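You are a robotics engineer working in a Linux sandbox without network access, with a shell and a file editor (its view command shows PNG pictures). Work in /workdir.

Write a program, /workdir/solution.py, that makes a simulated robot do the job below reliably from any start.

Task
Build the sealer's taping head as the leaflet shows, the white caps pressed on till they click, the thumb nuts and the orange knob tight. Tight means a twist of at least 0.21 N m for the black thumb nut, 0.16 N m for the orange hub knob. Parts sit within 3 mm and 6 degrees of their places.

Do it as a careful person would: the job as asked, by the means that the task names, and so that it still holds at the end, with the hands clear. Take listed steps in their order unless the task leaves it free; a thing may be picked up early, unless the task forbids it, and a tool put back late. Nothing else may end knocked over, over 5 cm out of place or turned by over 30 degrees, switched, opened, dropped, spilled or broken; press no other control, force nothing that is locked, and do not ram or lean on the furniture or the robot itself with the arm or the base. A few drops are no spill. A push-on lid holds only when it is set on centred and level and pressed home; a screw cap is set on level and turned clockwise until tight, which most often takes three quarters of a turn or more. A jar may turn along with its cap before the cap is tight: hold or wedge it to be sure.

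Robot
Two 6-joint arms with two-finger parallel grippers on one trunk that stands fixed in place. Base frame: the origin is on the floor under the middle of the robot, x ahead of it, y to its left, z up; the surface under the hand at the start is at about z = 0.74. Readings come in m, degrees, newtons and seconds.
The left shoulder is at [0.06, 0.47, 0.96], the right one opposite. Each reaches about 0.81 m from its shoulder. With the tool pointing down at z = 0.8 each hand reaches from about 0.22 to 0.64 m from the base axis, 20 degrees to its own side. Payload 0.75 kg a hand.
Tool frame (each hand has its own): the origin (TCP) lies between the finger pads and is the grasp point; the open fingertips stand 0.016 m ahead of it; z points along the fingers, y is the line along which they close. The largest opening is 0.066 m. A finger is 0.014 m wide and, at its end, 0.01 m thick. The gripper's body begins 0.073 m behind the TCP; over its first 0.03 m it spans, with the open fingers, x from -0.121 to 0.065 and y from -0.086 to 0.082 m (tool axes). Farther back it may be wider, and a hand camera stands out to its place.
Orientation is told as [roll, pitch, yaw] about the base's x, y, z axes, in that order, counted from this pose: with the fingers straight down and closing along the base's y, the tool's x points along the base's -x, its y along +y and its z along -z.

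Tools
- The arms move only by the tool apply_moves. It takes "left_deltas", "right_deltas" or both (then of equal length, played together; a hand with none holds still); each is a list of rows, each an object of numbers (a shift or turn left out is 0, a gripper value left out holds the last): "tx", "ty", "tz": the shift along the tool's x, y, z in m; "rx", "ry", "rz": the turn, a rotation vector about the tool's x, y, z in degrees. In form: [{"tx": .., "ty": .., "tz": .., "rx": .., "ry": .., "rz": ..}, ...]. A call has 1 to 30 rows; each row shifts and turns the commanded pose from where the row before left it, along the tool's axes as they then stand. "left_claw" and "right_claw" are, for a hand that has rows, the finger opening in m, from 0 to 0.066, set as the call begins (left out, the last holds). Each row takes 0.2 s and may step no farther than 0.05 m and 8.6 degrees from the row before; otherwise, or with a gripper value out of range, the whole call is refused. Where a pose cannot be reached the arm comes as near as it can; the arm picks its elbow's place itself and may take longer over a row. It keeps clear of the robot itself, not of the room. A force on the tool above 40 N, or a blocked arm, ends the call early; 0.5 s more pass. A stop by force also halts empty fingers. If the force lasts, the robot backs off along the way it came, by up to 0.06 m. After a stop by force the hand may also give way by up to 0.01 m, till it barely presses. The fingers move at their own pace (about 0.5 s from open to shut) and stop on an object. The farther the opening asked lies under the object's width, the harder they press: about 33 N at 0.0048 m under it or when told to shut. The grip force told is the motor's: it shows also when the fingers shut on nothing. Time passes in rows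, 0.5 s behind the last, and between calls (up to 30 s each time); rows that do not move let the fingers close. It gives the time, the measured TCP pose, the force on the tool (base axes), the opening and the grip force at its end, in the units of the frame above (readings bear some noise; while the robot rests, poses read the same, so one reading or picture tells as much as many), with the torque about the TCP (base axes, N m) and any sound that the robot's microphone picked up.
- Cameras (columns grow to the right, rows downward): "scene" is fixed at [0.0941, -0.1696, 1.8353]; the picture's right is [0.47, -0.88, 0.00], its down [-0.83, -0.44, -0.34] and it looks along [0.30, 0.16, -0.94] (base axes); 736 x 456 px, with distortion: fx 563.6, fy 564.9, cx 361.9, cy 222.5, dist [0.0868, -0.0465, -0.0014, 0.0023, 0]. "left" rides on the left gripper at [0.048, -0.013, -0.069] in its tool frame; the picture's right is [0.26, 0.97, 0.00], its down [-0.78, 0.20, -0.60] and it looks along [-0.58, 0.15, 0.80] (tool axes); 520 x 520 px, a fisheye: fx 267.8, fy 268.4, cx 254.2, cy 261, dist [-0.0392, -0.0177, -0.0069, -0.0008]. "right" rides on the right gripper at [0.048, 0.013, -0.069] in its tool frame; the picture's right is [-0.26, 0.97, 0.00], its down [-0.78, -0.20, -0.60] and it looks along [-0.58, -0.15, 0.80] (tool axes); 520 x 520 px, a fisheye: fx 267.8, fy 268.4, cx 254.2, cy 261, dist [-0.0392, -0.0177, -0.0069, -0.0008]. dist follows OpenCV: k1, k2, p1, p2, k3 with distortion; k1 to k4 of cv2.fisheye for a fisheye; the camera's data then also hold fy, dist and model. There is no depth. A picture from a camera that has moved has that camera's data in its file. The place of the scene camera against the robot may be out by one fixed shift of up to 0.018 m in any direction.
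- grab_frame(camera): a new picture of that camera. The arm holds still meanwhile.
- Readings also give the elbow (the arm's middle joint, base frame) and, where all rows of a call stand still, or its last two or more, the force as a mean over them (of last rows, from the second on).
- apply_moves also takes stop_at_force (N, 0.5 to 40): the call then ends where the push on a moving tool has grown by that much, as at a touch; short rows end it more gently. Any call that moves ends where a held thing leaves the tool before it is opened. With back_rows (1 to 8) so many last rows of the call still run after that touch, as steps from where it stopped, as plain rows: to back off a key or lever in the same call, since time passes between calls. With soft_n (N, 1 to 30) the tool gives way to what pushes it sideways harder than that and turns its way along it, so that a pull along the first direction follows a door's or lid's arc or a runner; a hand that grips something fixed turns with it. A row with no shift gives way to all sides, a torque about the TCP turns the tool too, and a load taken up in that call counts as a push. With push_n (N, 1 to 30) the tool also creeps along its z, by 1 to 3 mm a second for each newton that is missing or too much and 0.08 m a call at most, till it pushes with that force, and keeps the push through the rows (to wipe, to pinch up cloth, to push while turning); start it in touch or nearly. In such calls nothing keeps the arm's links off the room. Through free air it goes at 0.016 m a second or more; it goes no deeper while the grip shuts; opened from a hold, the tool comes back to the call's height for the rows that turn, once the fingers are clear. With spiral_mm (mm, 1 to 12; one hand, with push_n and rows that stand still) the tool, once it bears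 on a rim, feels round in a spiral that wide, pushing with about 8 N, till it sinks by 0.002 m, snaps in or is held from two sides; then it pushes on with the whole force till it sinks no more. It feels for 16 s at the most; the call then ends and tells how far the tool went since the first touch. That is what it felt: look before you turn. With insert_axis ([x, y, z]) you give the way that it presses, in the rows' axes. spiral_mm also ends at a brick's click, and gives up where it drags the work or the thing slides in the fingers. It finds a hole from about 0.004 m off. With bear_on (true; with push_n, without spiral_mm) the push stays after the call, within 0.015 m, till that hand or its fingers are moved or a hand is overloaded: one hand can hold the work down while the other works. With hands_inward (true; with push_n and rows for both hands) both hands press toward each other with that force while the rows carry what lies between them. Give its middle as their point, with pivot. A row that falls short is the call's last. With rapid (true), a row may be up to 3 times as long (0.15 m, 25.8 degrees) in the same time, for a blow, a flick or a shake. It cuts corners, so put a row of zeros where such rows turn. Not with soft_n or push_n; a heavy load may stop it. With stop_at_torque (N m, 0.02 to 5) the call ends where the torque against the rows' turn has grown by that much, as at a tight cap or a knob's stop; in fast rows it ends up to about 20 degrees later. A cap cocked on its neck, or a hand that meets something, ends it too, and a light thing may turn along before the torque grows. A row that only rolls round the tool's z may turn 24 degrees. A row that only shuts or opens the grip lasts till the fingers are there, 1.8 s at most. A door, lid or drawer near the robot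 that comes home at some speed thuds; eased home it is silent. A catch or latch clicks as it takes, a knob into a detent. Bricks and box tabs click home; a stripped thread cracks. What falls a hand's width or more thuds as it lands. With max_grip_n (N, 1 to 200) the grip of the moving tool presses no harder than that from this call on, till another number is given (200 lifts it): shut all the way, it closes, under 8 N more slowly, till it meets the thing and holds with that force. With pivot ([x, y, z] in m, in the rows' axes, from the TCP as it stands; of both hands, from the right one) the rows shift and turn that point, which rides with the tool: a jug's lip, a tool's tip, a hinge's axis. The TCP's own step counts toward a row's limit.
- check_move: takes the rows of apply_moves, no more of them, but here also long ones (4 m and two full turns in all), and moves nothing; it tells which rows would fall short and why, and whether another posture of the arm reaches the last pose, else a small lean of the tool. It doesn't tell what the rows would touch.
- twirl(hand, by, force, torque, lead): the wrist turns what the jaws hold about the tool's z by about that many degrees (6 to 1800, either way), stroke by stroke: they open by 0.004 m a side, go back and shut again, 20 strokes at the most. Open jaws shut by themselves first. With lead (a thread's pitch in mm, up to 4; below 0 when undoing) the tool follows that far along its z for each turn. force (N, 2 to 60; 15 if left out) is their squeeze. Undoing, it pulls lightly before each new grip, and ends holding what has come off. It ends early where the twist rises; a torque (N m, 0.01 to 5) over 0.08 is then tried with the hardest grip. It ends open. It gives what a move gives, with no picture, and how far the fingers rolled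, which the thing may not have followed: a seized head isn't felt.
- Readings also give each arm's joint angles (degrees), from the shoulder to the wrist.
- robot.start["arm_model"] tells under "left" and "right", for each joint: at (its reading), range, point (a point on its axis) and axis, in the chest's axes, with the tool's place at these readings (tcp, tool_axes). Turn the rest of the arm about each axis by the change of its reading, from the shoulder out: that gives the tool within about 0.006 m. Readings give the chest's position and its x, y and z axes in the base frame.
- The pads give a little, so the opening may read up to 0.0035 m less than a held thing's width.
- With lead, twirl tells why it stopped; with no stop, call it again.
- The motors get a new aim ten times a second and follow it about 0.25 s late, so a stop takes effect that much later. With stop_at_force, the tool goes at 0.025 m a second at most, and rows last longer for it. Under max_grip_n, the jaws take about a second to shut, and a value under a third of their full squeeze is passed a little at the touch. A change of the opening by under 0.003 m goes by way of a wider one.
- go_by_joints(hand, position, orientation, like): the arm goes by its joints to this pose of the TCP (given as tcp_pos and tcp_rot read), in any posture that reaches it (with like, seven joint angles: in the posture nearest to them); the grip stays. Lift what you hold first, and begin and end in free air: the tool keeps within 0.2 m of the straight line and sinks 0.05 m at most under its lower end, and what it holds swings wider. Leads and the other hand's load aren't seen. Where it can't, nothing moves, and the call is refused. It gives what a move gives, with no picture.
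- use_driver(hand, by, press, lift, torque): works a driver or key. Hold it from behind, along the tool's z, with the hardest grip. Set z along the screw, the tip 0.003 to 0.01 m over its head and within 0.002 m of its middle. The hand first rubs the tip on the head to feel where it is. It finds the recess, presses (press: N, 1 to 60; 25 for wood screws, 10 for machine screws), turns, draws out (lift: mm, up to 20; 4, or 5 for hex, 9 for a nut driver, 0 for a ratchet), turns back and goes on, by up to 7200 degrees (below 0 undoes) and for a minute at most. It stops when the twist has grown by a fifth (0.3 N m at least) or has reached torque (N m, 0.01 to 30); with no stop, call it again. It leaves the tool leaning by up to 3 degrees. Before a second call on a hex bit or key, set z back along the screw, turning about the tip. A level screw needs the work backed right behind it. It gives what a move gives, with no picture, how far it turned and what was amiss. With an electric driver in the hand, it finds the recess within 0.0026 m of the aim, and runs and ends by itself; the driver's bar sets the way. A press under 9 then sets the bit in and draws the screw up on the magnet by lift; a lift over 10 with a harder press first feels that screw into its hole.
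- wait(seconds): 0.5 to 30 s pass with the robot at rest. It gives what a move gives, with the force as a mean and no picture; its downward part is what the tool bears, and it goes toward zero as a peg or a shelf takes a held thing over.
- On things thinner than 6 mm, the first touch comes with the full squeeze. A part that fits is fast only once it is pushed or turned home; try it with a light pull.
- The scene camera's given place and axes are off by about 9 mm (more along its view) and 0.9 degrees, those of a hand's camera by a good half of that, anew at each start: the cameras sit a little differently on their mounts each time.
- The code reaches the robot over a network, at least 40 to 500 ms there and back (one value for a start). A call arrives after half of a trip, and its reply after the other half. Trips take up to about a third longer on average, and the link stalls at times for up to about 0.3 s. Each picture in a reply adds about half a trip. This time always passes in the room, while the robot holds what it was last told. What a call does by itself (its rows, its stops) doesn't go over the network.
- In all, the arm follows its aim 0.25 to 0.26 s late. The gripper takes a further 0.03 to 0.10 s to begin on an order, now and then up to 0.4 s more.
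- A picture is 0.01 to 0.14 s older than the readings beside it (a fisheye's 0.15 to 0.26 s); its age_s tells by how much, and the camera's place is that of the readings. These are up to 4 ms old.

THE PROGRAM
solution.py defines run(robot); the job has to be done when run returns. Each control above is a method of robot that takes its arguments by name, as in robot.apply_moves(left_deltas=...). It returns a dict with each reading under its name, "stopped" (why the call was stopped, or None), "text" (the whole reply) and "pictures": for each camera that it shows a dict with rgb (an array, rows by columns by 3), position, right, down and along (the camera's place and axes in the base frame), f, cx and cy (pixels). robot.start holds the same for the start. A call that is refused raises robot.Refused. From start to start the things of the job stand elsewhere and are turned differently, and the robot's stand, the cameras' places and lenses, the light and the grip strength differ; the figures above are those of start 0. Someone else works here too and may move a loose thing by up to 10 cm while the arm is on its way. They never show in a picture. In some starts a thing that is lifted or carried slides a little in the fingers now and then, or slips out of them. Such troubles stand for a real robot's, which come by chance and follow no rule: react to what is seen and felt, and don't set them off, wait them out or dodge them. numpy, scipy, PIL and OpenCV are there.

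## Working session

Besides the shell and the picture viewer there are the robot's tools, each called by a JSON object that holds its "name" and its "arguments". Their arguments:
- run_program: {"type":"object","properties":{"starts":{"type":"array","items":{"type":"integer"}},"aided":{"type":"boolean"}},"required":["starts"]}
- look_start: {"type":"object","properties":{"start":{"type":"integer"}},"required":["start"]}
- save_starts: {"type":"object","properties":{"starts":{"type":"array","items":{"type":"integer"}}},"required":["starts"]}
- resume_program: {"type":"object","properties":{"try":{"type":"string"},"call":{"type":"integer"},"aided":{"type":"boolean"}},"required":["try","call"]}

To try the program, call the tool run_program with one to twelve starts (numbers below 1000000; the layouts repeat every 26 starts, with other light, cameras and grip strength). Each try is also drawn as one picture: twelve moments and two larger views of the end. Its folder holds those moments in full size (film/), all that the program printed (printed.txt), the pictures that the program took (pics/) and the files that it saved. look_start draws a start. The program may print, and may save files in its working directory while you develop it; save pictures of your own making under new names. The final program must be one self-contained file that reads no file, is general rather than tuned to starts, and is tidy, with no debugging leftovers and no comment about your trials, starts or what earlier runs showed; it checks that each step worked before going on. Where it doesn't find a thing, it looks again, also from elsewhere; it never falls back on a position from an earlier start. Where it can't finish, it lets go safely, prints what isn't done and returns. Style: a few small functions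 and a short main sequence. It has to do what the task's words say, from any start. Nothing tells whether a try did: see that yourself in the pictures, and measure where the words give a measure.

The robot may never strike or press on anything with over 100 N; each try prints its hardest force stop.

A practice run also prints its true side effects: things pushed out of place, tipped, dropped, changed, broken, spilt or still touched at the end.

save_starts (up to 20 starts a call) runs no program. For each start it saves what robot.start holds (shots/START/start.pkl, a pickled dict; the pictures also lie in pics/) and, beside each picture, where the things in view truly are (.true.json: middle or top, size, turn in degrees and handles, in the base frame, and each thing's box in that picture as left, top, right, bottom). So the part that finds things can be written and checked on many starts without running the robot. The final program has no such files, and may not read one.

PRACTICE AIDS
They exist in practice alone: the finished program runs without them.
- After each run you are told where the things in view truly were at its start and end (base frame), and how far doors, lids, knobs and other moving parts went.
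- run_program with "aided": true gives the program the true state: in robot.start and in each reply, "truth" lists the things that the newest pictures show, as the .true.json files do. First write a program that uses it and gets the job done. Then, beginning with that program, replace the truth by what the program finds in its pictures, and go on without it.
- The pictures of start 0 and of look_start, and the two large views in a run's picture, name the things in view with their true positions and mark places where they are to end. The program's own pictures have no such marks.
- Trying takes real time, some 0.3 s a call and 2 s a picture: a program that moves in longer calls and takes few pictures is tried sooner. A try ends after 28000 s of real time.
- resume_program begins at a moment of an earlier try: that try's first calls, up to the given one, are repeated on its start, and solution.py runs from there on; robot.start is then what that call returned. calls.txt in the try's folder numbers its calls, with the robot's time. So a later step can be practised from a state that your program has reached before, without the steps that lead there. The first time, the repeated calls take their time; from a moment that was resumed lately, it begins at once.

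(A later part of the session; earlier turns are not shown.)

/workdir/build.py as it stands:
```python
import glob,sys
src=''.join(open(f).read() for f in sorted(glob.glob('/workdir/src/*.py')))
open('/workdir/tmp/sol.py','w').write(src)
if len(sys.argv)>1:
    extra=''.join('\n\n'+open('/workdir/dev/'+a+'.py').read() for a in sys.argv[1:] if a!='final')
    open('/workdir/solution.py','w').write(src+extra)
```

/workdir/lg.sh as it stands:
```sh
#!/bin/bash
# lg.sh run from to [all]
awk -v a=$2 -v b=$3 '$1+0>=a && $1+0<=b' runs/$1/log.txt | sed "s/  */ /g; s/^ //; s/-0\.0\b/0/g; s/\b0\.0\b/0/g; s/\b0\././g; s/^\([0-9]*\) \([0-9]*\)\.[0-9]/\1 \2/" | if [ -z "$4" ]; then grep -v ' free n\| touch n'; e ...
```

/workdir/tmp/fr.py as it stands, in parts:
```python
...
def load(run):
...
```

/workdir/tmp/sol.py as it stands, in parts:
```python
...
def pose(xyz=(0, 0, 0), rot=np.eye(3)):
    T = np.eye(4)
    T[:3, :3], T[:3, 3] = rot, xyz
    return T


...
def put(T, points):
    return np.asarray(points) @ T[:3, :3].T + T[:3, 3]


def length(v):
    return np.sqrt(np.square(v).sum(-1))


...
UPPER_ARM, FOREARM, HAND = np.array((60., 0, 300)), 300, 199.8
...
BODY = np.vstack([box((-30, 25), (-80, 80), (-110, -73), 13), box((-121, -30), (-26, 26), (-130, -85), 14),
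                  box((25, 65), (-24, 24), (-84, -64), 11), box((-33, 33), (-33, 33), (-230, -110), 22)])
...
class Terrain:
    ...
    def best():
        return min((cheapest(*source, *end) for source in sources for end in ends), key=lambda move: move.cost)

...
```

```bash
cd /workdir && python3 build.py && cat > tmp/t30.py <<'E'
import pickle,re,sys
sys.path.insert(0,'tmp')
from sol import *
np.set_printoptions(precision=0,suppress=True,linewidth=200)
D=[];OK=[]
for r in ('0','3'):
  for s,P,t in pickle.load(open(f'runs/013_start{r}/probe.pkl','rb')):
    m=re.search(r"\(row (\d+): the arm would meet the robot's body; short by ([\d.]+) m and ([\d.]+)",t)
    if m:
        k=int(m.group(1))-2; sh=1000*float(m.group(2))
        if k<1: print('early',s,k,t[:150]); continue
        T=pose((sh,0,0))@P[k]; D.append((s,T,sh))
    elif 'every row' in t: OK.append((s,P[-1]))
    else: print(t[:200])
pickle.dump((D,OK),open('tmp/keep.pkl','wb'))
D.sort(key=lambda d:d[1][1,3])
for s,T,sh in D[::3]:
    w=put(T,(0,0,-HAND)); b=put(T,BODY); i=b[:,0].argmin()
    print(s[0],'tcp',T[:3,3],'wrist',w,'z',(T[:3,2]*100),'x',T[:3,0]*100,'minx',b[i],BODY[i],sh)
E
python3 tmp/t30.py
```

```text
early left 0 left hand would fall short: row 2, 3, 4, 5, 6, 7, 8, 9, 10, 11, 12 (row 2: the arm would meet the robot's body; short by 0.052 m and 13.0 degrees; no 
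early left 0 left hand would fall short: row 2, 3, 4, 5, 6, 7, 8, 9, 10, 11, 12, 13 (row 2: the arm would meet the robot's body; short by 0.017 m and 3.0 degrees; 
r tcp [ 299. -614.  795.] wrist [ 161. -696.  914.] z [ 69.  41. -59.] x [-51. -31. -80.] minx [ 106. -691.  905.] [  33.   33. -230.] 9.0
r tcp [ 242. -587.  752.] wrist [ 242. -587.  952.] z [   0.    0. -100.] x [-99. -11.   0.] minx [ 175. -570.  836.] [ 65.  24. -84.] 12.0
r tcp [ 209. -564.  876.] wrist [ 143. -605. 1060.] z [ 33.  21. -92.] x [78. 48. 39.] minx [  57. -628.  948.] [-121.  -26. -130.] 9.0
r tcp [ 218. -558.  825.] wrist [ 198. -594. 1021.] z [ 10.  18. -98.] x [-47. -86. -21.] minx [ 125. -560.  928.] [  25.   80. -110.] 8.0
r tcp [ 225. -546.  775.] wrist [ 225. -546.  974.] z [   0.    0. -100.] x [92. 38.  0.] minx [ 103. -569.  905.] [-121.  -26. -130.] 5.0
r tcp [ 255. -534.  772.] wrist [ 255. -534.  971.] z [   0.    0. -100.] x [29. 96.  0.] minx [ 170. -539.  882.] [ -30.  -80. -110.] 5.0
r tcp [ 260. -515.  752.] wrist [ 260. -515.  952.] z [   0.    0. -100.] x [ 20. -98.   0.] minx [ 176. -502.  862.] [ -30.   80. -110.] 10.0
r tcp [ 256. -492.  760.] wrist [ 256. -492.  960.] z [   0.    0. -100.] x [51. 86.  0.] minx [ 172. -582.  890.] [-121.  -26. -130.] 6.0
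r tcp [ 225. -473.  835.] wrist [ 239. -381. 1012.] z [ -7. -46. -88.] x [-13. -87.  47.] minx [ 148. -450.  912.] [ 25.  80. -73.] 5.0
r tcp [ 190. -461.  924.] wrist [ 155. -397. 1110.] z [ 18. -32. -93.] x [-45.  82. -37.] minx [  89. -444. 1017.] [  25.  -80. -110.] 10.0
r tcp [ 211. -440.  884.] wrist [ 219. -366. 1070.] z [ -4. -37. -93.] x [ 11.  92. -37.] minx [ 131. -431.  963.] [-30. -80. -73.] 11.0
r tcp [ 171. -431.  908.] wrist [ 171. -431. 1108.] z [   0.    0. -100.] x [-100.    8.    0.] minx [ 104. -450.  992.] [ 65. -24. -84.] 11.0
r tcp [ 229. -416.  819.] wrist [ 229. -416. 1019.] z [   0.    0. -100.] x [-75.  66.   0.] minx [ 157. -459.  929.] [  25.  -80. -110.] 9.0
r tcp [ 183. -411.  895.] wrist [ 183. -411. 1095.] z [   0.    0. -100.] x [-55. -83.   0.] minx [ 102. -388. 1005.] [  25.   80. -110.] 13.0
r tcp [ 204. -403.  885.] wrist [ 204. -403. 1085.] z [   0.    0. -100.] x [-18.  98.   0.] minx [ 121. -393.  995.] [  25.  -80. -110.] 4.0
r tcp [ 191. -376.  879.] wrist [ 124. -258. 1027.] z [ 34. -59. -74.] x [-37.  64. -68.] minx [  73. -236. 1027.] [  33.  -33. -230.] 11.0
r tcp [ 337. -340.  757.] wrist [ 217. -283.  907.] z [ 60. -29. -75.] x [ 68. -32.  66.] minx [ 163. -293.  908.] [ -33.   33. -230.] 7.0
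r tcp [ 219. -319.  818.] wrist [ 219. -319. 1018.] z [   0.    0. -100.] x [ 69. -72.   0.] minx [ 116. -250.  948.] [-121.   26. -130.] 9.0
r tcp [ 220. -293.  769.] wrist [ 220. -293.  969.] z [   0.    0. -100.] x [96. 27.  0.] minx [  96. -301.  899.] [-121.  -26. -130.] 10.0
r tcp [ 236. -268.  813.] wrist [ 236. -268. 1013.] z [   0.    0. -100.] x [  3. 100.   0.] minx [ 155. -295.  923.] [ -30.  -80. -110.] 6.0
r tcp [ 351. -246.  784.] wrist [ 190. -240.  902.] z [ 81.  -3. -59.] x [59. -2. 81.] minx [ 145. -271.  893.] [ -33.   33. -230.] 11.0
r tcp [ 197. -225.  828.] wrist [ 254. -214. 1019.] z [-28.  -6. -96.] x [-94. -19.  29.] minx [ 149. -210.  908.] [ 65.  24. -64.] 7.0
r tcp [ 265. -210.  801.] wrist [ 159. -132.  951.] z [ 53. -39. -75.] x [-60.  45. -66.] minx [ 104. -132.  952.] [  33.  -33. -230.] 5.0
r tcp [ 240. -199.  772.] wrist [ 250. -164.  969.] z [ -5. -18. -98.] x [ 26.  95. -18.] minx [ 159. -193.  850.] [-30. -80. -73.] 10.0
r tcp [ 220. -183.  831.] wrist [ 220. -183. 1031.] z [   0.    0. -100.] x [ 30. -95.   0.] minx [ 135. -178.  941.] [ -30.   80. -110.] 10.0
r tcp [ 334. -166.  751.] wrist [ 242. -127.  924.] z [ 46. -20. -86.] x [ 80. -34.  50.] minx [ 167. -124.  802.] [-121.   26. -130.] 4.0
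r tcp [ 189. -162.  846.] wrist [ 189. -162. 1046.] z [   0.    0. -100.] x [-100.    7.    0.] minx [ 123. -182.  930.] [ 65. -24. -84.] 9.0
r tcp [ 192. -125.  850.] wrist [  89. -163. 1017.] z [ 52.  19. -84.] x [79. 28. 55.] minx [  21. -159.  892.] [-121.  -26. -130.] 12.0
r tcp [ 254. -112.  785.] wrist [260.  22. 933.] z [ -3. -67. -74.] x [ -4. -74.  67.] minx [176. -78. 856.] [ 25.  80. -73.] 4.0
r tcp [ 228. -100.  826.] wrist [ 199.  -29. 1011.] z [ 14. -35. -93.] x [ 35. -86.  38.] minx [128. -65. 916.] [ -30.   80. -110.] 8.0
r tcp [189. -89. 841.] wrist [  58. -109.  990.] z [ 66.  10. -75.] x [-74. -11. -67.] minx [  8. -83. 990.] [  33.   33. -230.] 9.0
l tcp [289. -83. 790.] wrist [178.   5. 931.] z [ 56. -44. -71.] x [-56.  44. -71.] minx [122.   6. 929.] [  33.  -33. -230.] 9.0
l tcp [252. -75. 793.] wrist [255.  65. 935.] z [ -2. -70. -71.] x [  2.  71. -70.] minx [173. -43. 866.] [-30. -80. -73.] 12.0
r tcp [202. -70. 799.] wrist [202. -70. 999.] z [   0.    0. -100.] x [100.  -7.   0.] minx [ 79. -87. 929.] [-121.   26. -130.] 12.0
r tcp [218. -56. 841.] wrist [ 203.  -29. 1039.] z [  8. -14. -99.] x [-49.  86. -16.] minx [128. -59. 946.] [  25.  -80. -110.] 8.0
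l tcp [207. -41. 853.] wrist [ 176.  -78. 1047.] z [ 16.  18. -97.] x [63. 74. 24.] minx [  91. -138.  950.] [-121.  -26. -130.] 7.0
r tcp [234. -36. 774.] wrist [234. -36. 974.] z [   0.    0. -100.] x [-83. -56.   0.] minx [167. -53. 858.] [ 65.  24. -84.] 4.0
l tcp [250. -31. 755.] wrist [250. -31. 955.] z [   0.    0. -100.] x [71. 71.  0.] minx [146. -99. 885.] [-121.  -26. -130.] 10.0
l tcp [216. -11. 758.] wrist [312.  70. 913.] z [-48. -40. -78.] x [ 60.  50. -63.] minx [168. -18. 900.] [-121.  -26.  -85.] 6.0
r tcp [241.  -1. 778.] wrist [241.  -1. 978.] z [   0.    0. -100.] x [63. 78.  0.] minx [145. -78. 908.] [-121.  -26. -130.] 11.0
r tcp [279.   7. 771.] wrist [188. -52. 939.] z [ 46.  29. -84.] x [-71. -46. -54.] minx [133. -48. 946.] [  33.   33. -230.] 9.0
r tcp [244.  40. 768.] wrist [244.  40. 968.] z [   0.    0. -100.] x [ 48. -88.   0.] minx [159.  28. 878.] [ -30.   80. -110.] 4.0
l tcp [214.  51. 830.] wrist [ 253.   85. 1023.] z [-19. -17. -97.] x [-72. -64.  26.] minx [157. 107. 907.] [ 25.  80. -73.] 4.0
l tcp [205.  83. 825.] wrist [ 205.   83. 1025.] z [   0.    0. -100.] x [-85.  52.   0.] minx [137.  96. 909.] [ 65. -24. -84.] 5.0
r tcp [262.  94. 760.] wrist [251.  34. 951.] z [  5.  30. -95.] x [-17. -94. -30.] minx [173.  52. 858.] [  25.   80. -110.] 12.0
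l tcp [214.  96. 842.] wrist [115. -27. 965.] z [ 50.  61. -61.] x [-39. -48. -79.] minx [ 62. -40. 957.] [  33.   33. -230.] 4.0
l tcp [322. 115. 834.] wrist [198.  22. 961.] z [ 62.  46. -63.] x [51. 38. 77.] minx [143.  22. 955.] [ -33.  -33. -230.] 12.0
l tcp [281. 138. 797.] wrist [232. -14. 917.] z [ 25.  76. -60.] x [18. 57. 80.] minx [172.  62. 839.] [ -30.  -80. -110.] 11.0
l tcp [237. 156. 781.] wrist [262. 206. 972.] z [-12. -25. -96.] x [ 42.  86. -28.] minx [162. 184. 859.] [-30. -80. -73.] 7.0
l tcp [189. 164. 841.] wrist [ 200.  162. 1041.] z [  -5.    1. -100.] x [-99.  10.   5.] minx [126. 146. 909.] [ 65. -24. -64.] 9.0
l tcp [236. 180. 797.] wrist [236. 180. 997.] z [   0.    0. -100.] x [53. 85.  0.] minx [149.  91. 927.] [-121.  -26. -130.] 6.0
l tcp [208. 205. 809.] wrist [ 216.  207. 1009.] z [  -4.   -1. -100.] x [-95. -30.   4.] minx [141. 209. 876.] [ 65.  24. -64.] 8.0
l tcp [302. 240. 812.] wrist [193.  98. 901.] z [ 54.  71. -45.] x [-27. -35. -89.] minx [142.  85. 885.] [  33.   33. -230.] 12.0
l tcp [210. 255. 807.] wrist [ 210.  255. 1007.] z [   0.    0. -100.] x [-94.  33.   0.] minx [141. 253. 891.] [ 65. -24. -84.] 10.0
l tcp [224. 270. 786.] wrist [161. 272. 976.] z [ 32.  -1. -95.] x [95. -3. 32.] minx [ 67. 250. 871.] [-121.   26. -130.] 4.0
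l tcp [210. 291. 823.] wrist [ 210.  291. 1022.] z [   0.    0. -100.] x [-79.  61.   0.] minx [141. 243. 933.] [  25.  -80. -110.] 10.0
l tcp [212. 309. 818.] wrist [ 212.  309. 1017.] z [   0.    0. -100.] x [-84.  54.   0.] minx [144. 324. 902.] [ 65. -24. -84.] 12.0
l tcp [197. 336. 815.] wrist [274. 323. 999.] z [-38.   6. -92.] x [ 91. -15. -39.] minx [116. 322. 940.] [-121.   26.  -85.] 7.0
l tcp [284. 352. 779.] wrist [238. 197. 897.] z [ 23.  78. -59.] x [17. 56. 81.] minx [177. 272. 819.] [ -30.  -80. -110.] 4.0
l tcp [216. 366. 885.] wrist [234. 532. 995.] z [ -9. -83. -55.] x [  6.  55. -83.] minx [141. 419. 950.] [-30. -80. -73.] 6.0
l tcp [221. 382. 852.] wrist [ 213.  410. 1049.] z [  4. -14. -99.] x [ 26. -96.  15.] minx [132. 405. 956.] [ -30.   80. -110.] 11.0
l tcp [196. 409. 908.] wrist [ 196.  409. 1108.] z [   0.    0. -100.] x [  -1. -100.    0.] minx [ 116.  385. 1018.] [  25.   80. -110.] 6.0
l tcp [196. 434. 904.] wrist [ 196.  434. 1104.] z [   0.    0. -100.] x [-68. -73.   0.] minx [ 120.  470. 1014.] [  25.   80. -110.] 6.0
l tcp [258. 437. 787.] wrist [258. 437. 987.] z [   0.    0. -100.] x [ 71. -70.   0.] minx [153. 503. 917.] [-121.   26. -130.] 8.0
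l tcp [204. 445. 901.] wrist [ 204.  445. 1101.] z [   0.    0. -100.] x [-46.  89.   0.] minx [ 121.  430. 1011.] [  25.  -80. -110.] 4.0
l tcp [226. 451. 832.] wrist [ 226.  451. 1031.] z [   0.    0. -100.] x [66. 75.  0.] minx [126. 378. 962.] [-121.  -26. -130.] 6.0
l tcp [229. 462. 837.] wrist [ 229.  462. 1037.] z [   0.    0. -100.] x [-61. -79.   0.] minx [150. 491. 947.] [  25.   80. -110.] 9.0
l tcp [210. 481. 833.] wrist [ 210.  481. 1033.] z [   0.    0. -100.] x [-99.  13.   0.] minx [142. 465. 917.] [ 65. -24. -84.] 10.0
l tcp [210. 520. 894.] wrist [ 265.  376. 1021.] z [-28.  72. -63.] x [-23.  59.  77.] minx [150. 453. 960.] [ 25. -80. -73.] 10.0
l tcp [219. 531. 868.] wrist [ 216.  519. 1067.] z [   1.    6. -100.] x [25. 97.  6.] minx [132. 515. 976.] [ -30.  -80. -110.] 9.0
l tcp [171. 548. 913.] wrist [ 224.  547. 1105.] z [-27.   1. -96.] x [-96.   3.  27.] minx [125. 526. 992.] [ 65. -24. -64.] 11.0
l tcp [260. 552. 872.] wrist [ 189.  416. 1000.] z [ 35.  68. -64.] x [30. 57. 77.] minx [140. 392. 994.] [ -33.  -33. -230.] 10.0
l tcp [216. 575. 771.] wrist [287. 655. 940.] z [-36. -40. -84.] x [-56. -63.  54.] minx [168. 641. 846.] [ 25.  80. -73.] 6.0
```

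```bash
cd /workdir && cat > tmp/t31.py <<'E'
import pickle,sys
sys.path.insert(0,'tmp')
from sol import *
np.set_printoptions(precision=1,suppress=True,linewidth=200)
D,OK=pickle.load(open('tmp/keep.pkl','rb'))
T=np.array([d[1] for d in D]); S=[d[0] for d in D]
def qd(p,X,Z):
    a=np.stack([p[...,0]-X,p[...,2]-Z],-1); return length(np.maximum(a,0))+np.minimum(a.max(-1),0)
def clear(T,x):
    X,Z,y1,z1,r1,r2,r3,x1,z3=x
    pts=np.array([(x1,y1,z1),(x1,-y1,z1),(0,0,-200),(0,0,-150),(0,0,z3)]); r=np.array([r1,r1,r2,r2,r3])
    P=np.einsum('nij,kj->nki',T[:,:3,:3],pts)+T[:,None,:3,3]
    return (qd(P,X,Z)-r)
x0=np.array([120,900,50,-90,60,80,60,0,-60.])
r=least_squares(lambda x:np.r_[clear(T,x).min(1),(x-x0)*.02],x0,loss='soft_l1',f_scale=3)
print(r.x); c=clear(T,r.x); print(np.percentile(c.min(1),[0,2,10,50,90,98,100]),np.bincount(c.argmin(1)))
o=clear(np.array([t for s,t in OK]),r.x).min(1); print(np.sort(o)[:10])
for i in np.argsort(-abs(c.min(1)))[:25]: print(S[i][0],T[i,:3,3],put(T[i],(0,0,-HAND)),T[i,:3,0],c[i])
E
python3 tmp/t31.py
```

```text
[151.8 865.1  47.3 -97.2  60.2  52.   53.9  -3.2   4.5]
[-41.6 -25.5 -15.4   0.3  15.9  51.9  68.9] [68 63  6  3 78]
[-49.3 -48.9 -48.6 -48.1 -47.9 -47.7 -46.8 -46.7 -45.8 -45.8]
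r [ 351.  -282.9  815.4] [ 221.9 -286.6  967.8] [0.8 0.  0.6] [ 76.9  74.1  72.3  68.9 148.1]
r [326.  -71.9 770.5] [262.  -92.2 958.7] [0.9 0.3 0.3] [ 94.2  65.6  92.6  82.4 121.7]
r [ 336.  -145.9  796.2] [ 239.5 -113.8  968.2] [ 0.8 -0.3  0.5] [ 60.1  89.9  83.4  74.9 132.4]
r [ 334.  -166.2  750.7] [ 241.7 -127.   923.5] [ 0.8 -0.3  0.5] [ 55.9  93.   55.2  61.9 130.3]
l [326.    3.3 787.8] [246.7  36.9 968.1] [ 0.8 -0.4  0.4] [ 54.6  91.4  88.1  76.5 122. ]
l [281.  448.7 777. ] [281.  448.7 976.8] [ 0.9 -0.4  0. ] [ 46.8  85.9 118.9  91.2  75.2]
r [ 322.  -432.3  874.4] [ 187.9 -516.8  996.1] [0.5 0.3 0.8] [ 84.2  41.9  83.9  70.3 119.4]
l [166.  363.3 859.4] [ 244.6  354.6 1042.9] [-0.9  0.1  0.4] [ 42.   36.2 148.7  99.  -41.6]
l [329.   29.7 793.3] [218.8  96.6 945.9] [ 0.7 -0.4  0.6] [ 36.6  85.8  53.   51.7 125.7]
r [ 264.  -165.1  852.4] [105.6 -67.7 925.4] [-0.3  0.2 -0.9] [  5.9 -32.1   8.4  -9.9  61.8]
r [ 168.  -595.6  887.5] [ 307.8 -494.3  988.1] [ 0.4  0.3 -0.9] [ 72.9  32.1 146.7 103.7 -30. ]
r [ 178.  -554.1  866.8] [ 213.8 -554.3 1063.4] [ 1.  -0.  -0.2] [ 45.6  45.8 155.9 106.4 -28.6]
r [ 208.  -419.5  925.8] [  95.7 -392.2 1088.8] [-0.8  0.2 -0.6] [ 82.5  81.7 171.9 131.1  27.9]
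r [ 242.  -586.6  751.7] [ 242.  -586.6  951.5] [-1.  -0.1  0. ] [27.8 38.3 73.  45.3 36.2]
r [ 224.  -413.8  903.7] [ 146.7 -407.  1087.8] [ 0.9 -0.1  0.4] [ 69.7  71.7 170.9 125.4  27.6]
l [179.  593.8 841.7] [ 179.   593.8 1041.5] [1.  0.2 0. ] [ 20.9  15.  126.7  77.5 -26.8]
r [ 337.  -339.8  757.3] [ 217.4 -282.8  906.9] [ 0.7 -0.3  0.7] [ 44.2  84.9  25.7  43.5 133.9]
l [322.  114.9 834.4] [198.5  22.2 961.2] [0.5 0.4 0.8] [ 79.5  24.7  54.8  48.7 119. ]
r [ 304.  -404.1  769.4] [ 235.2 -337.6  944.8] [ 0.6 -0.6  0.5] [23.5 89.3 63.4 54.7 99.8]
r [ 265.  -210.4  801.3] [ 159.2 -131.8  951.4] [-0.6  0.4 -0.7] [ 32.3 -23.1  34.7   7.4  61.6]
l [227.  253.1 811.5] [150.7 282.2 993.9] [ 0.9 -0.3  0.4] [-21.7   2.   76.9  33.2  23. ]
r [ 184.  -465.   872.8] [ 182.9 -464.8 1072.6] [-1.   0.1 -0. ] [ 52.4  48.5 157.9 108.7 -21.6]
l [224.  270.3 786.2] [160.9 272.4 975.8] [ 0.9 -0.   0.3] [-21.4 -18.3  59.2  16.1  19.7]
r [ 179.  -386.8  886.6] [ 151.5 -383.1 1084.5] [ 1.  -0.1  0.1] [ 57.2  58.3 167.5 118.1 -21.4]
l [214.   96.1 842.1] [115.1 -26.7 964.8] [-0.4 -0.5 -0.8] [-21.    5.   47.8  17.1  10.5]
```

```bash
cd /workdir && cat > tmp/t31.py <<'E'
import pickle,sys
sys.path.insert(0,'tmp')
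from sol import *
np.set_printoptions(precision=1,suppress=True,linewidth=200)
D,OK=pickle.load(open('tmp/keep.pkl','rb'))
T=np.array([d[1] for d in D]); S=[d[0] for d in D]; TO=np.array([t for s,t in OK])
def qd(p,X,Z):
    a=np.stack([p[...,0]-X,p[...,2]-Z],-1); return length(np.maximum(a,0))+np.minimum(a.max(-1),0)
def clear(T,x):
    X,Z=x[:2]; s=x[2:].reshape(-1,4)
    pts=np.vstack([s[:,:3],s[:,:3]*(1,-1,1)]); r=np.r_[s[:,3],s[:,3]]
    P=np.einsum('nij,kj->nki',T[:,:3,:3],pts)+T[:,None,:3,3]
    return (qd(P,X,Z)-r)
rng=np.random.default_rng(0); best=None
for it in range(60):
    x0=np.r_[120,900,0,50,-90,60, 0,0,-200,60, 0,0,0,40, -100,0,-110,50, 50,0,-75,40, 0,30,-40,40]+rng.normal(0,20,26)
    r=least_squares(lambda x:np.r_[clear(T,x).min(1),np.minimum(clear(TO,x).min(1),0),(x-x0)*.02],x0,loss='soft_l1',f_scale=3,max_nfev=60)
    if best is None or r.cost<best.cost: best=r
r=best
print(r.x[:2],r.x[2:].reshape(-1,4)); c=clear(T,r.x); print(np.percentile(c.min(1),[0,2,10,50,90,98,100]),np.bincount(c.argmin(1)%6))
o=clear(TO,r.x).min(1); print(np.sort(o)[:10])
for i in np.argsort(-abs(c.min(1)))[:12]: print(S[i][0],T[i,:3,3],put(T[i],(0,0,-HAND)),T[i,:3,0],c[i].min(),c[i].argmin()%6)
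E
time python3 tmp/t31.py
```

```text
[214.4 888.1] [[  -6.6   57.2 -103.8   -9.9]
 [  -2.9  -10.7 -177.3   -0.4]
 [  -0.    36.2   13.2  -27.8]
 [-100.7    0.  -120.6  -18.3]
 [  64.7   22.9  -74.   -40.9]
 [   1.3  -42.2  -46.3  -16.2]]
[-14.9 -11.6  -5.3   0.4  18.3  40.3  54.8] [46  3 78 20 15 56]
[-17.5 -15.3 -14.5 -14.3 -14.2 -13.9 -12.1 -12.  -11.7 -11.5]
r [ 208.  -419.5  925.8] [  95.7 -392.2 1088.8] [-0.8  0.2 -0.6] 54.849716695243444 2
r [ 190.  -461.2  924.1] [ 154.9 -397.1 1110.1] [-0.4  0.8 -0.4] 51.616795032851144 2
r [ 185.  -480.3  922.4] [ 185.  -480.3 1122.2] [-0.7  0.7  0. ] 48.97947782156501 2
r [ 198.  -488.3  922.3] [ 198.  -488.3 1122.1] [-0.3  0.9  0. ] 48.86411315302729 2
l [201.  445.8 909.2] [ 235.3  297.7 1038.9] [ 0.1 -0.6 -0.8] 40.416818712827364 2
l [171.  548.4 912.9] [ 224.4  546.8 1105.4] [-1.   0.   0.3] 39.97135089291868 2
r [ 224.  -413.8  903.7] [ 146.7 -407.  1087.8] [ 0.9 -0.1  0.4] 39.827002629471544 2
l [166.  523.3 912.6] [ 166.   523.3 1112.4] [-0.7 -0.7  0. ] 39.19214435524037 2
r [ 184.  -389.9  912.2] [ 184.  -389.9 1112. ] [-0.2  1.   0. ] 38.80759006293084 2
l [202.  422.6 904.2] [ 238.3  570.8 1033.1] [-0.2 -0.6  0.8] 35.426984344305254 2
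r [ 171.  -430.9  908.5] [ 171.  -430.9 1108.3] [-1.   0.1  0. ] 35.065264462909965 2
l [196.  408.7 908. ] [ 196.   408.7 1107.8] [-0. -1.  0.] 34.571415011785405 2
real	0m42.888s
user	1m13.404s
sys	0m0.056s
```

```bash
cd /workdir && ls runs/012_start2 | grep -v '^v0' | tr '\n' ' '; echo; cat runs/012_start2/printed.txt | tail -20 | cut -c1-1500; tail -5 runs/012_start2/calls.txt | cut -c1-300; ls runs/012_start2/film | head -20
```

```text
calls.txt film film.png log.txt moves.pkl pics printed.txt snaps.pkl solution.py state0063.pkl state0094.pkl state0125.pkl state0152.pkl state0247.pkl state0367.pkl state0496.pkl state0757.pkl stock0063.pkl stock0634.pkl stock0695.pkl stock0757.pkl 
753 1768.7 s grab_frame
754 1772.8 s apply_moves
755 1772.9 s grab_frame
756 1777.0 s apply_moves
757 1777.1 s grab_frame
00_0s.png
01_49s.png
02_114s.png
03_192s.png
04_269s.png
05_426s.png
06_601s.png
07_927s.png
08_1085s.png
09_1271s.png
10_1566s.png
11_1777s.png
```

```bash
cd /workdir && W=200 ./lg.sh 012_start2 247 480 | head -120
```

```text
247 541 cam v247 moved [-.1 -.4 -1.3][.04 .02 -.05] sup .46/255
247 541 fit cover v247 moved [-1.1 .7 .6][0 .3 .2] sup .66/317 at [379.1 101.8 833.4] 
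247 541 SEATED cover [-1.1 .7 .6][0 .3 0] lifted 1.1 sup .66
247 541 MOVE nut(264 79 748 t0L s0.32) left cost .2 open 45 tilt 5>5 tcp [.8 -.2 20.0] final [417.8 235.2 820.0]
250 554 fit nut v250 moved [-.8 .2 .4][0 0 0] sup .35/101 at [263.5 79.6 748.3] 
252 556 fit nut v252 moved [-.1 0 .1][0 0 0] sup .21/101 at [263.4 79.6 748.4] 
255 561 call left_claw=0 gap 27.1 grip 20.4 F[.1 0 6.1] T[.12 .02 -.04] 
255 561 AIM_AT
257 568 fit nut v257 moved [-.4 .8 -.5][0 1.9 -.6] sup .26/102 at [418.0 234.2 861.9] 
257 568 cam v257 moved [1.0 -.3 -1.4][.32 .24 .17] sup .28/74 .77/83
259 570 fit nut v259 moved [.2 .3 -.2][.2 .4 -.3] sup .27/102 at [419.4 235.5 847.3] 
259 570 cam v259 moved [.4 -.2 .1][.16 .10 .09] sup .33/52 .75/74
263 592 call push_n=8 spiral_mm=3 gap 27.1 grip 20.7 F[-10.2 9.7 13.5] T[.04 -.08 .01] the left tool went since the first touch: [0, -.0001, -.002]
263 592 pressed to [418.8 234.1 825.2]
265 602 STROKE 0 of -240 h 5.2 > 3.7 turned 239 False
272 617 call left_claw=0 gap 27.0 grip 20.5 F[8.2 -7.4 -.9] T[.05 .13 .05] 
274 625 STROKE 1 of -240 h 3.7 > 2.7 turned 240 False
281 639 call left_claw=0 gap 26.9 grip 21.0 F[-7.0 3.9 .8] T[-.07 -.19 -.05] 
283 650 STROKE 2 of -240 h 2.7 > 1.8 turned 240 False
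288 661 call left_claw=0 gap 26.9 grip 21.3 F[-5.7 5.2 -1.0] T[-.23 -.12 .00] 
290 670 STROKE 3 of -240 h 1.7 > 1.1 turned 240 False
295 682 call left_claw=0 gap 27.1 grip 20.9 F[-3.4 3.3 .9] T[-.07 .02 .06] 
297 693 STROKE 4 of -240 h 1.9 > 1.6 turned 239 False
304 707 call left_claw=0 gap 26.8 grip 21.0 F[-5.2 3.8 .1] T[-.23 -.20 -.05] 
306 717 STROKE 5 of -240 h 1.8 > 1.5 turned 240 False
311 729 call left_claw=0 gap 26.6 grip 21.1 F[-6.8 4.9 .7] T[-.23 -.12 -.05] 
313 739 STROKE 6 of -240 h 2.2 > 1.5 turned 239 False
318 750 call left_claw=0 gap 26.2 grip 21.0 F[-6.7 5.8 .6] T[-.32 -.19 -.04] 
320 760 STROKE 7 of -240 h 2.8 > 2.2 turned 240 False
325 772 call left_claw=0 gap 26.2 grip 20.8 F[-4.6 4.9 -.2] T[-.21 -.07 -.02] 
327 781 STROKE 8 of -240 h 3.0 > 2.7 turned 239 False
332 792 call left_claw=0 gap 26.5 grip 21.7 F[-2.7 3.7 -.1] T[-.15 -.02 -.02] 
333 800 call stop_at_torque=.3 gap 0 grip 14.7 F[6.2 -4.2 1.4] T[.19 .23 -.09] stopped in row 30 (left hand): the held thing left the tool
333 800 . []
333 800 STROKE 9 of -240 h 2.7 > 3.2 turned 190 True
339 812 call left_claw=0 gap 26.9 grip 20.8 F[-6.2 5.3 2.9] T[.03 .24 .03] 
340 819 call stop_at_torque=.3 gap 0 grip 16.8 F[6.5 -3.5 .4] T[.20 .22 -.05] stopped in row 30 (left hand): the held thing left the tool
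340 819 . []
340 819 STROKE 10 of -240 h 1.6 > .7 turned 193 True
347 833 call left_claw=0 gap 26.8 grip 21.2 F[-3.6 3.1 -.7] T[-.24 -.44 -.10] 
348 841 call stop_at_torque=.3 gap .4 grip 16.4 F[5.7 -2.7 -.2] T[.20 .18 -.10] stopped in row 30 (left hand): the held thing left the tool
348 841 . []
348 841 STROKE 11 of -240 h 1.2 > 2.2 turned 197 True
354 853 call left_claw=0 gap 26.7 grip 21.3 F[-6.1 4.7 .1] T[-.18 -.20 -.05] 
355 861 call stop_at_torque=.3 gap 0 grip 16.5 F[7.1 -3.4 .1] T[.19 .23 -.10] stopped in row 30 (left hand): the held thing left the tool
355 861 . []
355 861 STROKE 12 of -240 h .2 > -2.0 turned 190 True
360 871 call left_claw=0 gap 26.9 grip 20.7 F[-2.4 1.5 -.1] T[-.08 .05 .04] 
361 880 call stop_at_torque=.3 gap .1 grip 15.7 F[7.0 -2.5 1.4] T[.24 .13 -.08] stopped in row 30 (left hand): the held thing left the tool
361 880 . []
361 880 STROKE 13 of -240 h 1.6 > .8 turned 194 True
364 883 CHECK_SEATED
367 887 cam v367 moved [-.9 .2 .3][-.06 .21 -.44] sup .39/504 .50/248
367 887 fit nut v367 moved [.8 -.8 3.0][.9 .9 0] sup .25/103 at [419.1 235.2 830.9] 
367 887 SEATED nut [1.1 0 3.0][.5 1.2 46.4] lifted 3.3 sup .25
367 887 MOVE nut(378 -368 748 t0L s0.56) right cost .2 open 45 tilt 0>0 tcp [0 0 20.0] final [418.3 -32.8 820.0]
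371 903 fit nut v371 moved [.1 .3 .6][0 0 0] sup .49/101 at [378.4 -367.4 749.0] 
373 905 fit nut v373 moved [0 0 .1][0 0 0] sup .40/101 at [378.4 -367.5 749.1] 
377 911 call right_claw=0 gap 26.7 grip 20.6 F[-4.0 -.9 2.0] T[-.01 .15 -.02] 
377 911 AIM_AT
380 918 fit nut v380 moved [-.8 .1 .7][-.1 .8 -.1] sup .20/101 at [416.4 -32.0 861.1] 
380 918 cam v380 moved [.6 -.5 -1.6][-.02 .18 .04] sup .39/423 .52/160
382 921 fit nut v382 moved [-.1 -.1 .2][.1 -.5 .1] sup .24/101 at [421.0 -29.3 849.4] 
382 921 cam v382 moved [.3 .2 .2][-.04 .13 .03] sup .38/406 .53/162
388 945 call push_n=8 spiral_mm=3 gap 26.3 grip 21.0 F[7.4 9.8 6.8] T[.01 .02 .03] the right tool went since the first touch: [0, .0004, -.0023] | stopped in row 2 (right hand): the force on the tool 
388 945 . ['stops so far: 1, the hardest at 40 N']
388 945 pressed to [418.3 -32.9 823.6]
390 955 STROKE 0 of -240 h 3.6 > 2.8 turned 240 False
397 970 call right_claw=0 gap 26.5 grip 21.0 F[-3.4 -4.3 0] T[-.18 .08 .04] 
399 978 STROKE 1 of -240 h 1.0 > .3 turned 240 False
406 992 call right_claw=0 gap 26.5 grip 20.7 F[4.8 5.6 -.1] T[-.01 -.15 .01] 
408 1000 STROKE 2 of -240 h 2.1 > 1.4 turned 240 False
414 1013 call right_claw=0 gap 26.6 grip 21.1 F[-11.4 -14.2 -9.2] T[.13 -.34 -.02] 
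416 1021 STROKE 3 of -240 h 1.9 > 1.0 turned 240 False
421 1033 call right_claw=0 gap 26.6 grip 21.2 F[-7.3 -7.9 .8] T[.39 -.15 -.04] 
423 1045 STROKE 4 of -240 h .4 > -.1 turned 240 False
428 1057 call right_claw=0 gap 26.4 grip 21.0 F[-11.6 -14.9 .1] T[.23 -.05 .02] 
430 1065 STROKE 5 of -240 h .3 > -.4 turned 240 False
435 1076 call right_claw=0 gap 26.5 grip 20.7 F[-1.5 -1.1 2.6] T[-.30 .13 -.01] 
437 1084 STROKE 6 of -240 h .5 > -.5 turned 240 False
442 1096 call right_claw=0 gap 26.5 grip 20.3 F[-13.3 -17.5 -.7] T[.33 -.08 -.01] 
444 1107 STROKE 7 of -240 h .6 > -.1 turned 240 False
449 1119 call right_claw=0 gap 26.2 grip 21.1 F[7.1 8.6 8.6] T[-.39 .19 -.10] 
451 1127 STROKE 8 of -240 h 1.0 > .3 turned 240 False
456 1138 call right_claw=0 gap 26.4 grip 21.2 F[5.6 8.2 7.4] T[-.37 .23 -.02] 
458 1146 STROKE 9 of -240 h 0 > -.1 turned 239 False
463 1158 call right_claw=0 gap 27.1 grip 20.4 F[-6.6 -7.0 1.5] T[.12 .10 .00] 
464 1160 call stop_at_torque=.3 gap 26.4 grip 20.8 F[-3.6 -4.2 -1.5] T[.08 -.19 -.23] stopped in row 6 (right hand): the torque grew by the amount asked
464 1160 . ['stops so far: 1, the hardest at 40 N']
464 1160 STROKE 10 of -240 h -.4 > -.5 turned 22 True
469 1166 call right_claw=0 gap 27.0 grip 20.7 F[-2.9 -4.2 .3] T[-.08 .17 .05] 
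470 1168 call stop_at_torque=.3 gap 26.7 grip 21.0 F[-5.7 -6.5 1.1] T[.18 -.20 -.20] stopped in row 5 (right hand): the torque grew by the amount asked
470 1168 . ['stops so far: 1, the hardest at 40 N']
470 1168 STROKE 11 of -240 h -.8 > -.7 turned 21 True
476 1175 call right_claw=0 gap 26.6 grip 20.8 F[1.1 -.1 -2.6] T[.15 -.14 .03] 
477 1177 call stop_at_torque=.3 gap 26.7 grip 20.5 F[-1.3 -1.0 .3] T[-.01 -.06 -.22] stopped in row 5 (right hand): the torque grew by the amount asked
477 1177 . ['stops so far: 1, the hardest at 40 N']
477 1177 STROKE 12 of -240 h -2.6 > -2.6 turned 23 True
```

{"name": "resume_program", "arguments": {"try": "012_start2", "call": 247}}

```text
start 2: the program ran to its end; ended at 1304 s after 472 calls; force stops 2, the hardest at 48 N; side effects: none; picture: runs/014_start2/film.png
truly, at the start (base frame, m): black swing arm middle [0.326, 0.337, 0.773], turned 19.0 degrees; red rubber roller middle [0.533, 0.158, 0.765], turned 82.0 degrees; blue swing arm middle [0.285, 0.137, 0.773], turned -44.0 degrees; black rubber roller middle [0.304, -0.415, 0.765], turned 113.0 degrees; link bar middle [0.48, 0.418, 0.76], turned -10.0 degrees; white guide roller middle [0.628, -0.187, 0.767], turned 98.0 degrees; knurled brass roller middle [0.282, -0.003, 0.767], turned -144.0 degrees; white guide roller middle [0.39, -0.264, 0.777], turned -33.0 degrees; spacer tube middle [0.293, -0.148, 0.78], turned -166.0 degrees; spacer tube middle [0.633, -0.313, 0.77], turned -149.0 degrees; spacer tube middle [0.335, -0.308, 0.78], turned 168.0 degrees; yellow cover plate middle [0.488, 0.556, 0.773], turned 17.0 degrees; tape hub middle [0.481, -0.038, 0.773], turned 41.0 degrees; small tape roll middle [0.535, 0.292, 0.764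], turned -33.0 degrees; axle cap middle [0.287, 0.054, 0.747], turned 156.0 degrees; axle cap middle [0.403, -0.215, 0.757], turned 153.0 degrees
truly, at the end (base frame, m): black swing arm middle [0.326, 0.337, 0.773], turned 19.0 degrees; red rubber roller middle [0.533, 0.158, 0.765], turned 82.0 degrees; blue swing arm middle [0.305, 0.404, 0.773], turned -45.0 degrees; black rubber roller middle [0.304, -0.415, 0.765], turned 113.0 degrees; link bar middle [0.48, 0.418, 0.76], turned -10.0 degrees; white guide roller middle [0.628, -0.187, 0.767], turned 98.0 degrees; knurled brass roller middle [0.282, -0.003, 0.767], turned -144.0 degrees; white guide roller middle [0.39, -0.264, 0.777], turned -33.0 degrees; spacer tube middle [0.419, 0.234, 0.786], turned -46.0 degrees; spacer tube middle [0.341, 0.112, 0.786], turned -158.0 degrees; spacer tube middle [0.418, -0.035, 0.786], turned 67.0 degrees; yellow cover plate middle [0.381, 0.101, 0.833], turned -90.0 degrees; tape hub middle [0.476, -0.045, 0.773], turned 41.0 degrees; small tape roll middle [0.535, 0.292, 0.764], turned -33.0 degrees; axle cap middle [0.287, 0.054, 0.747], turned 156.0 degrees; axle cap middle [0.403, -0.215, 0.757], turned 153.0 degrees
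```

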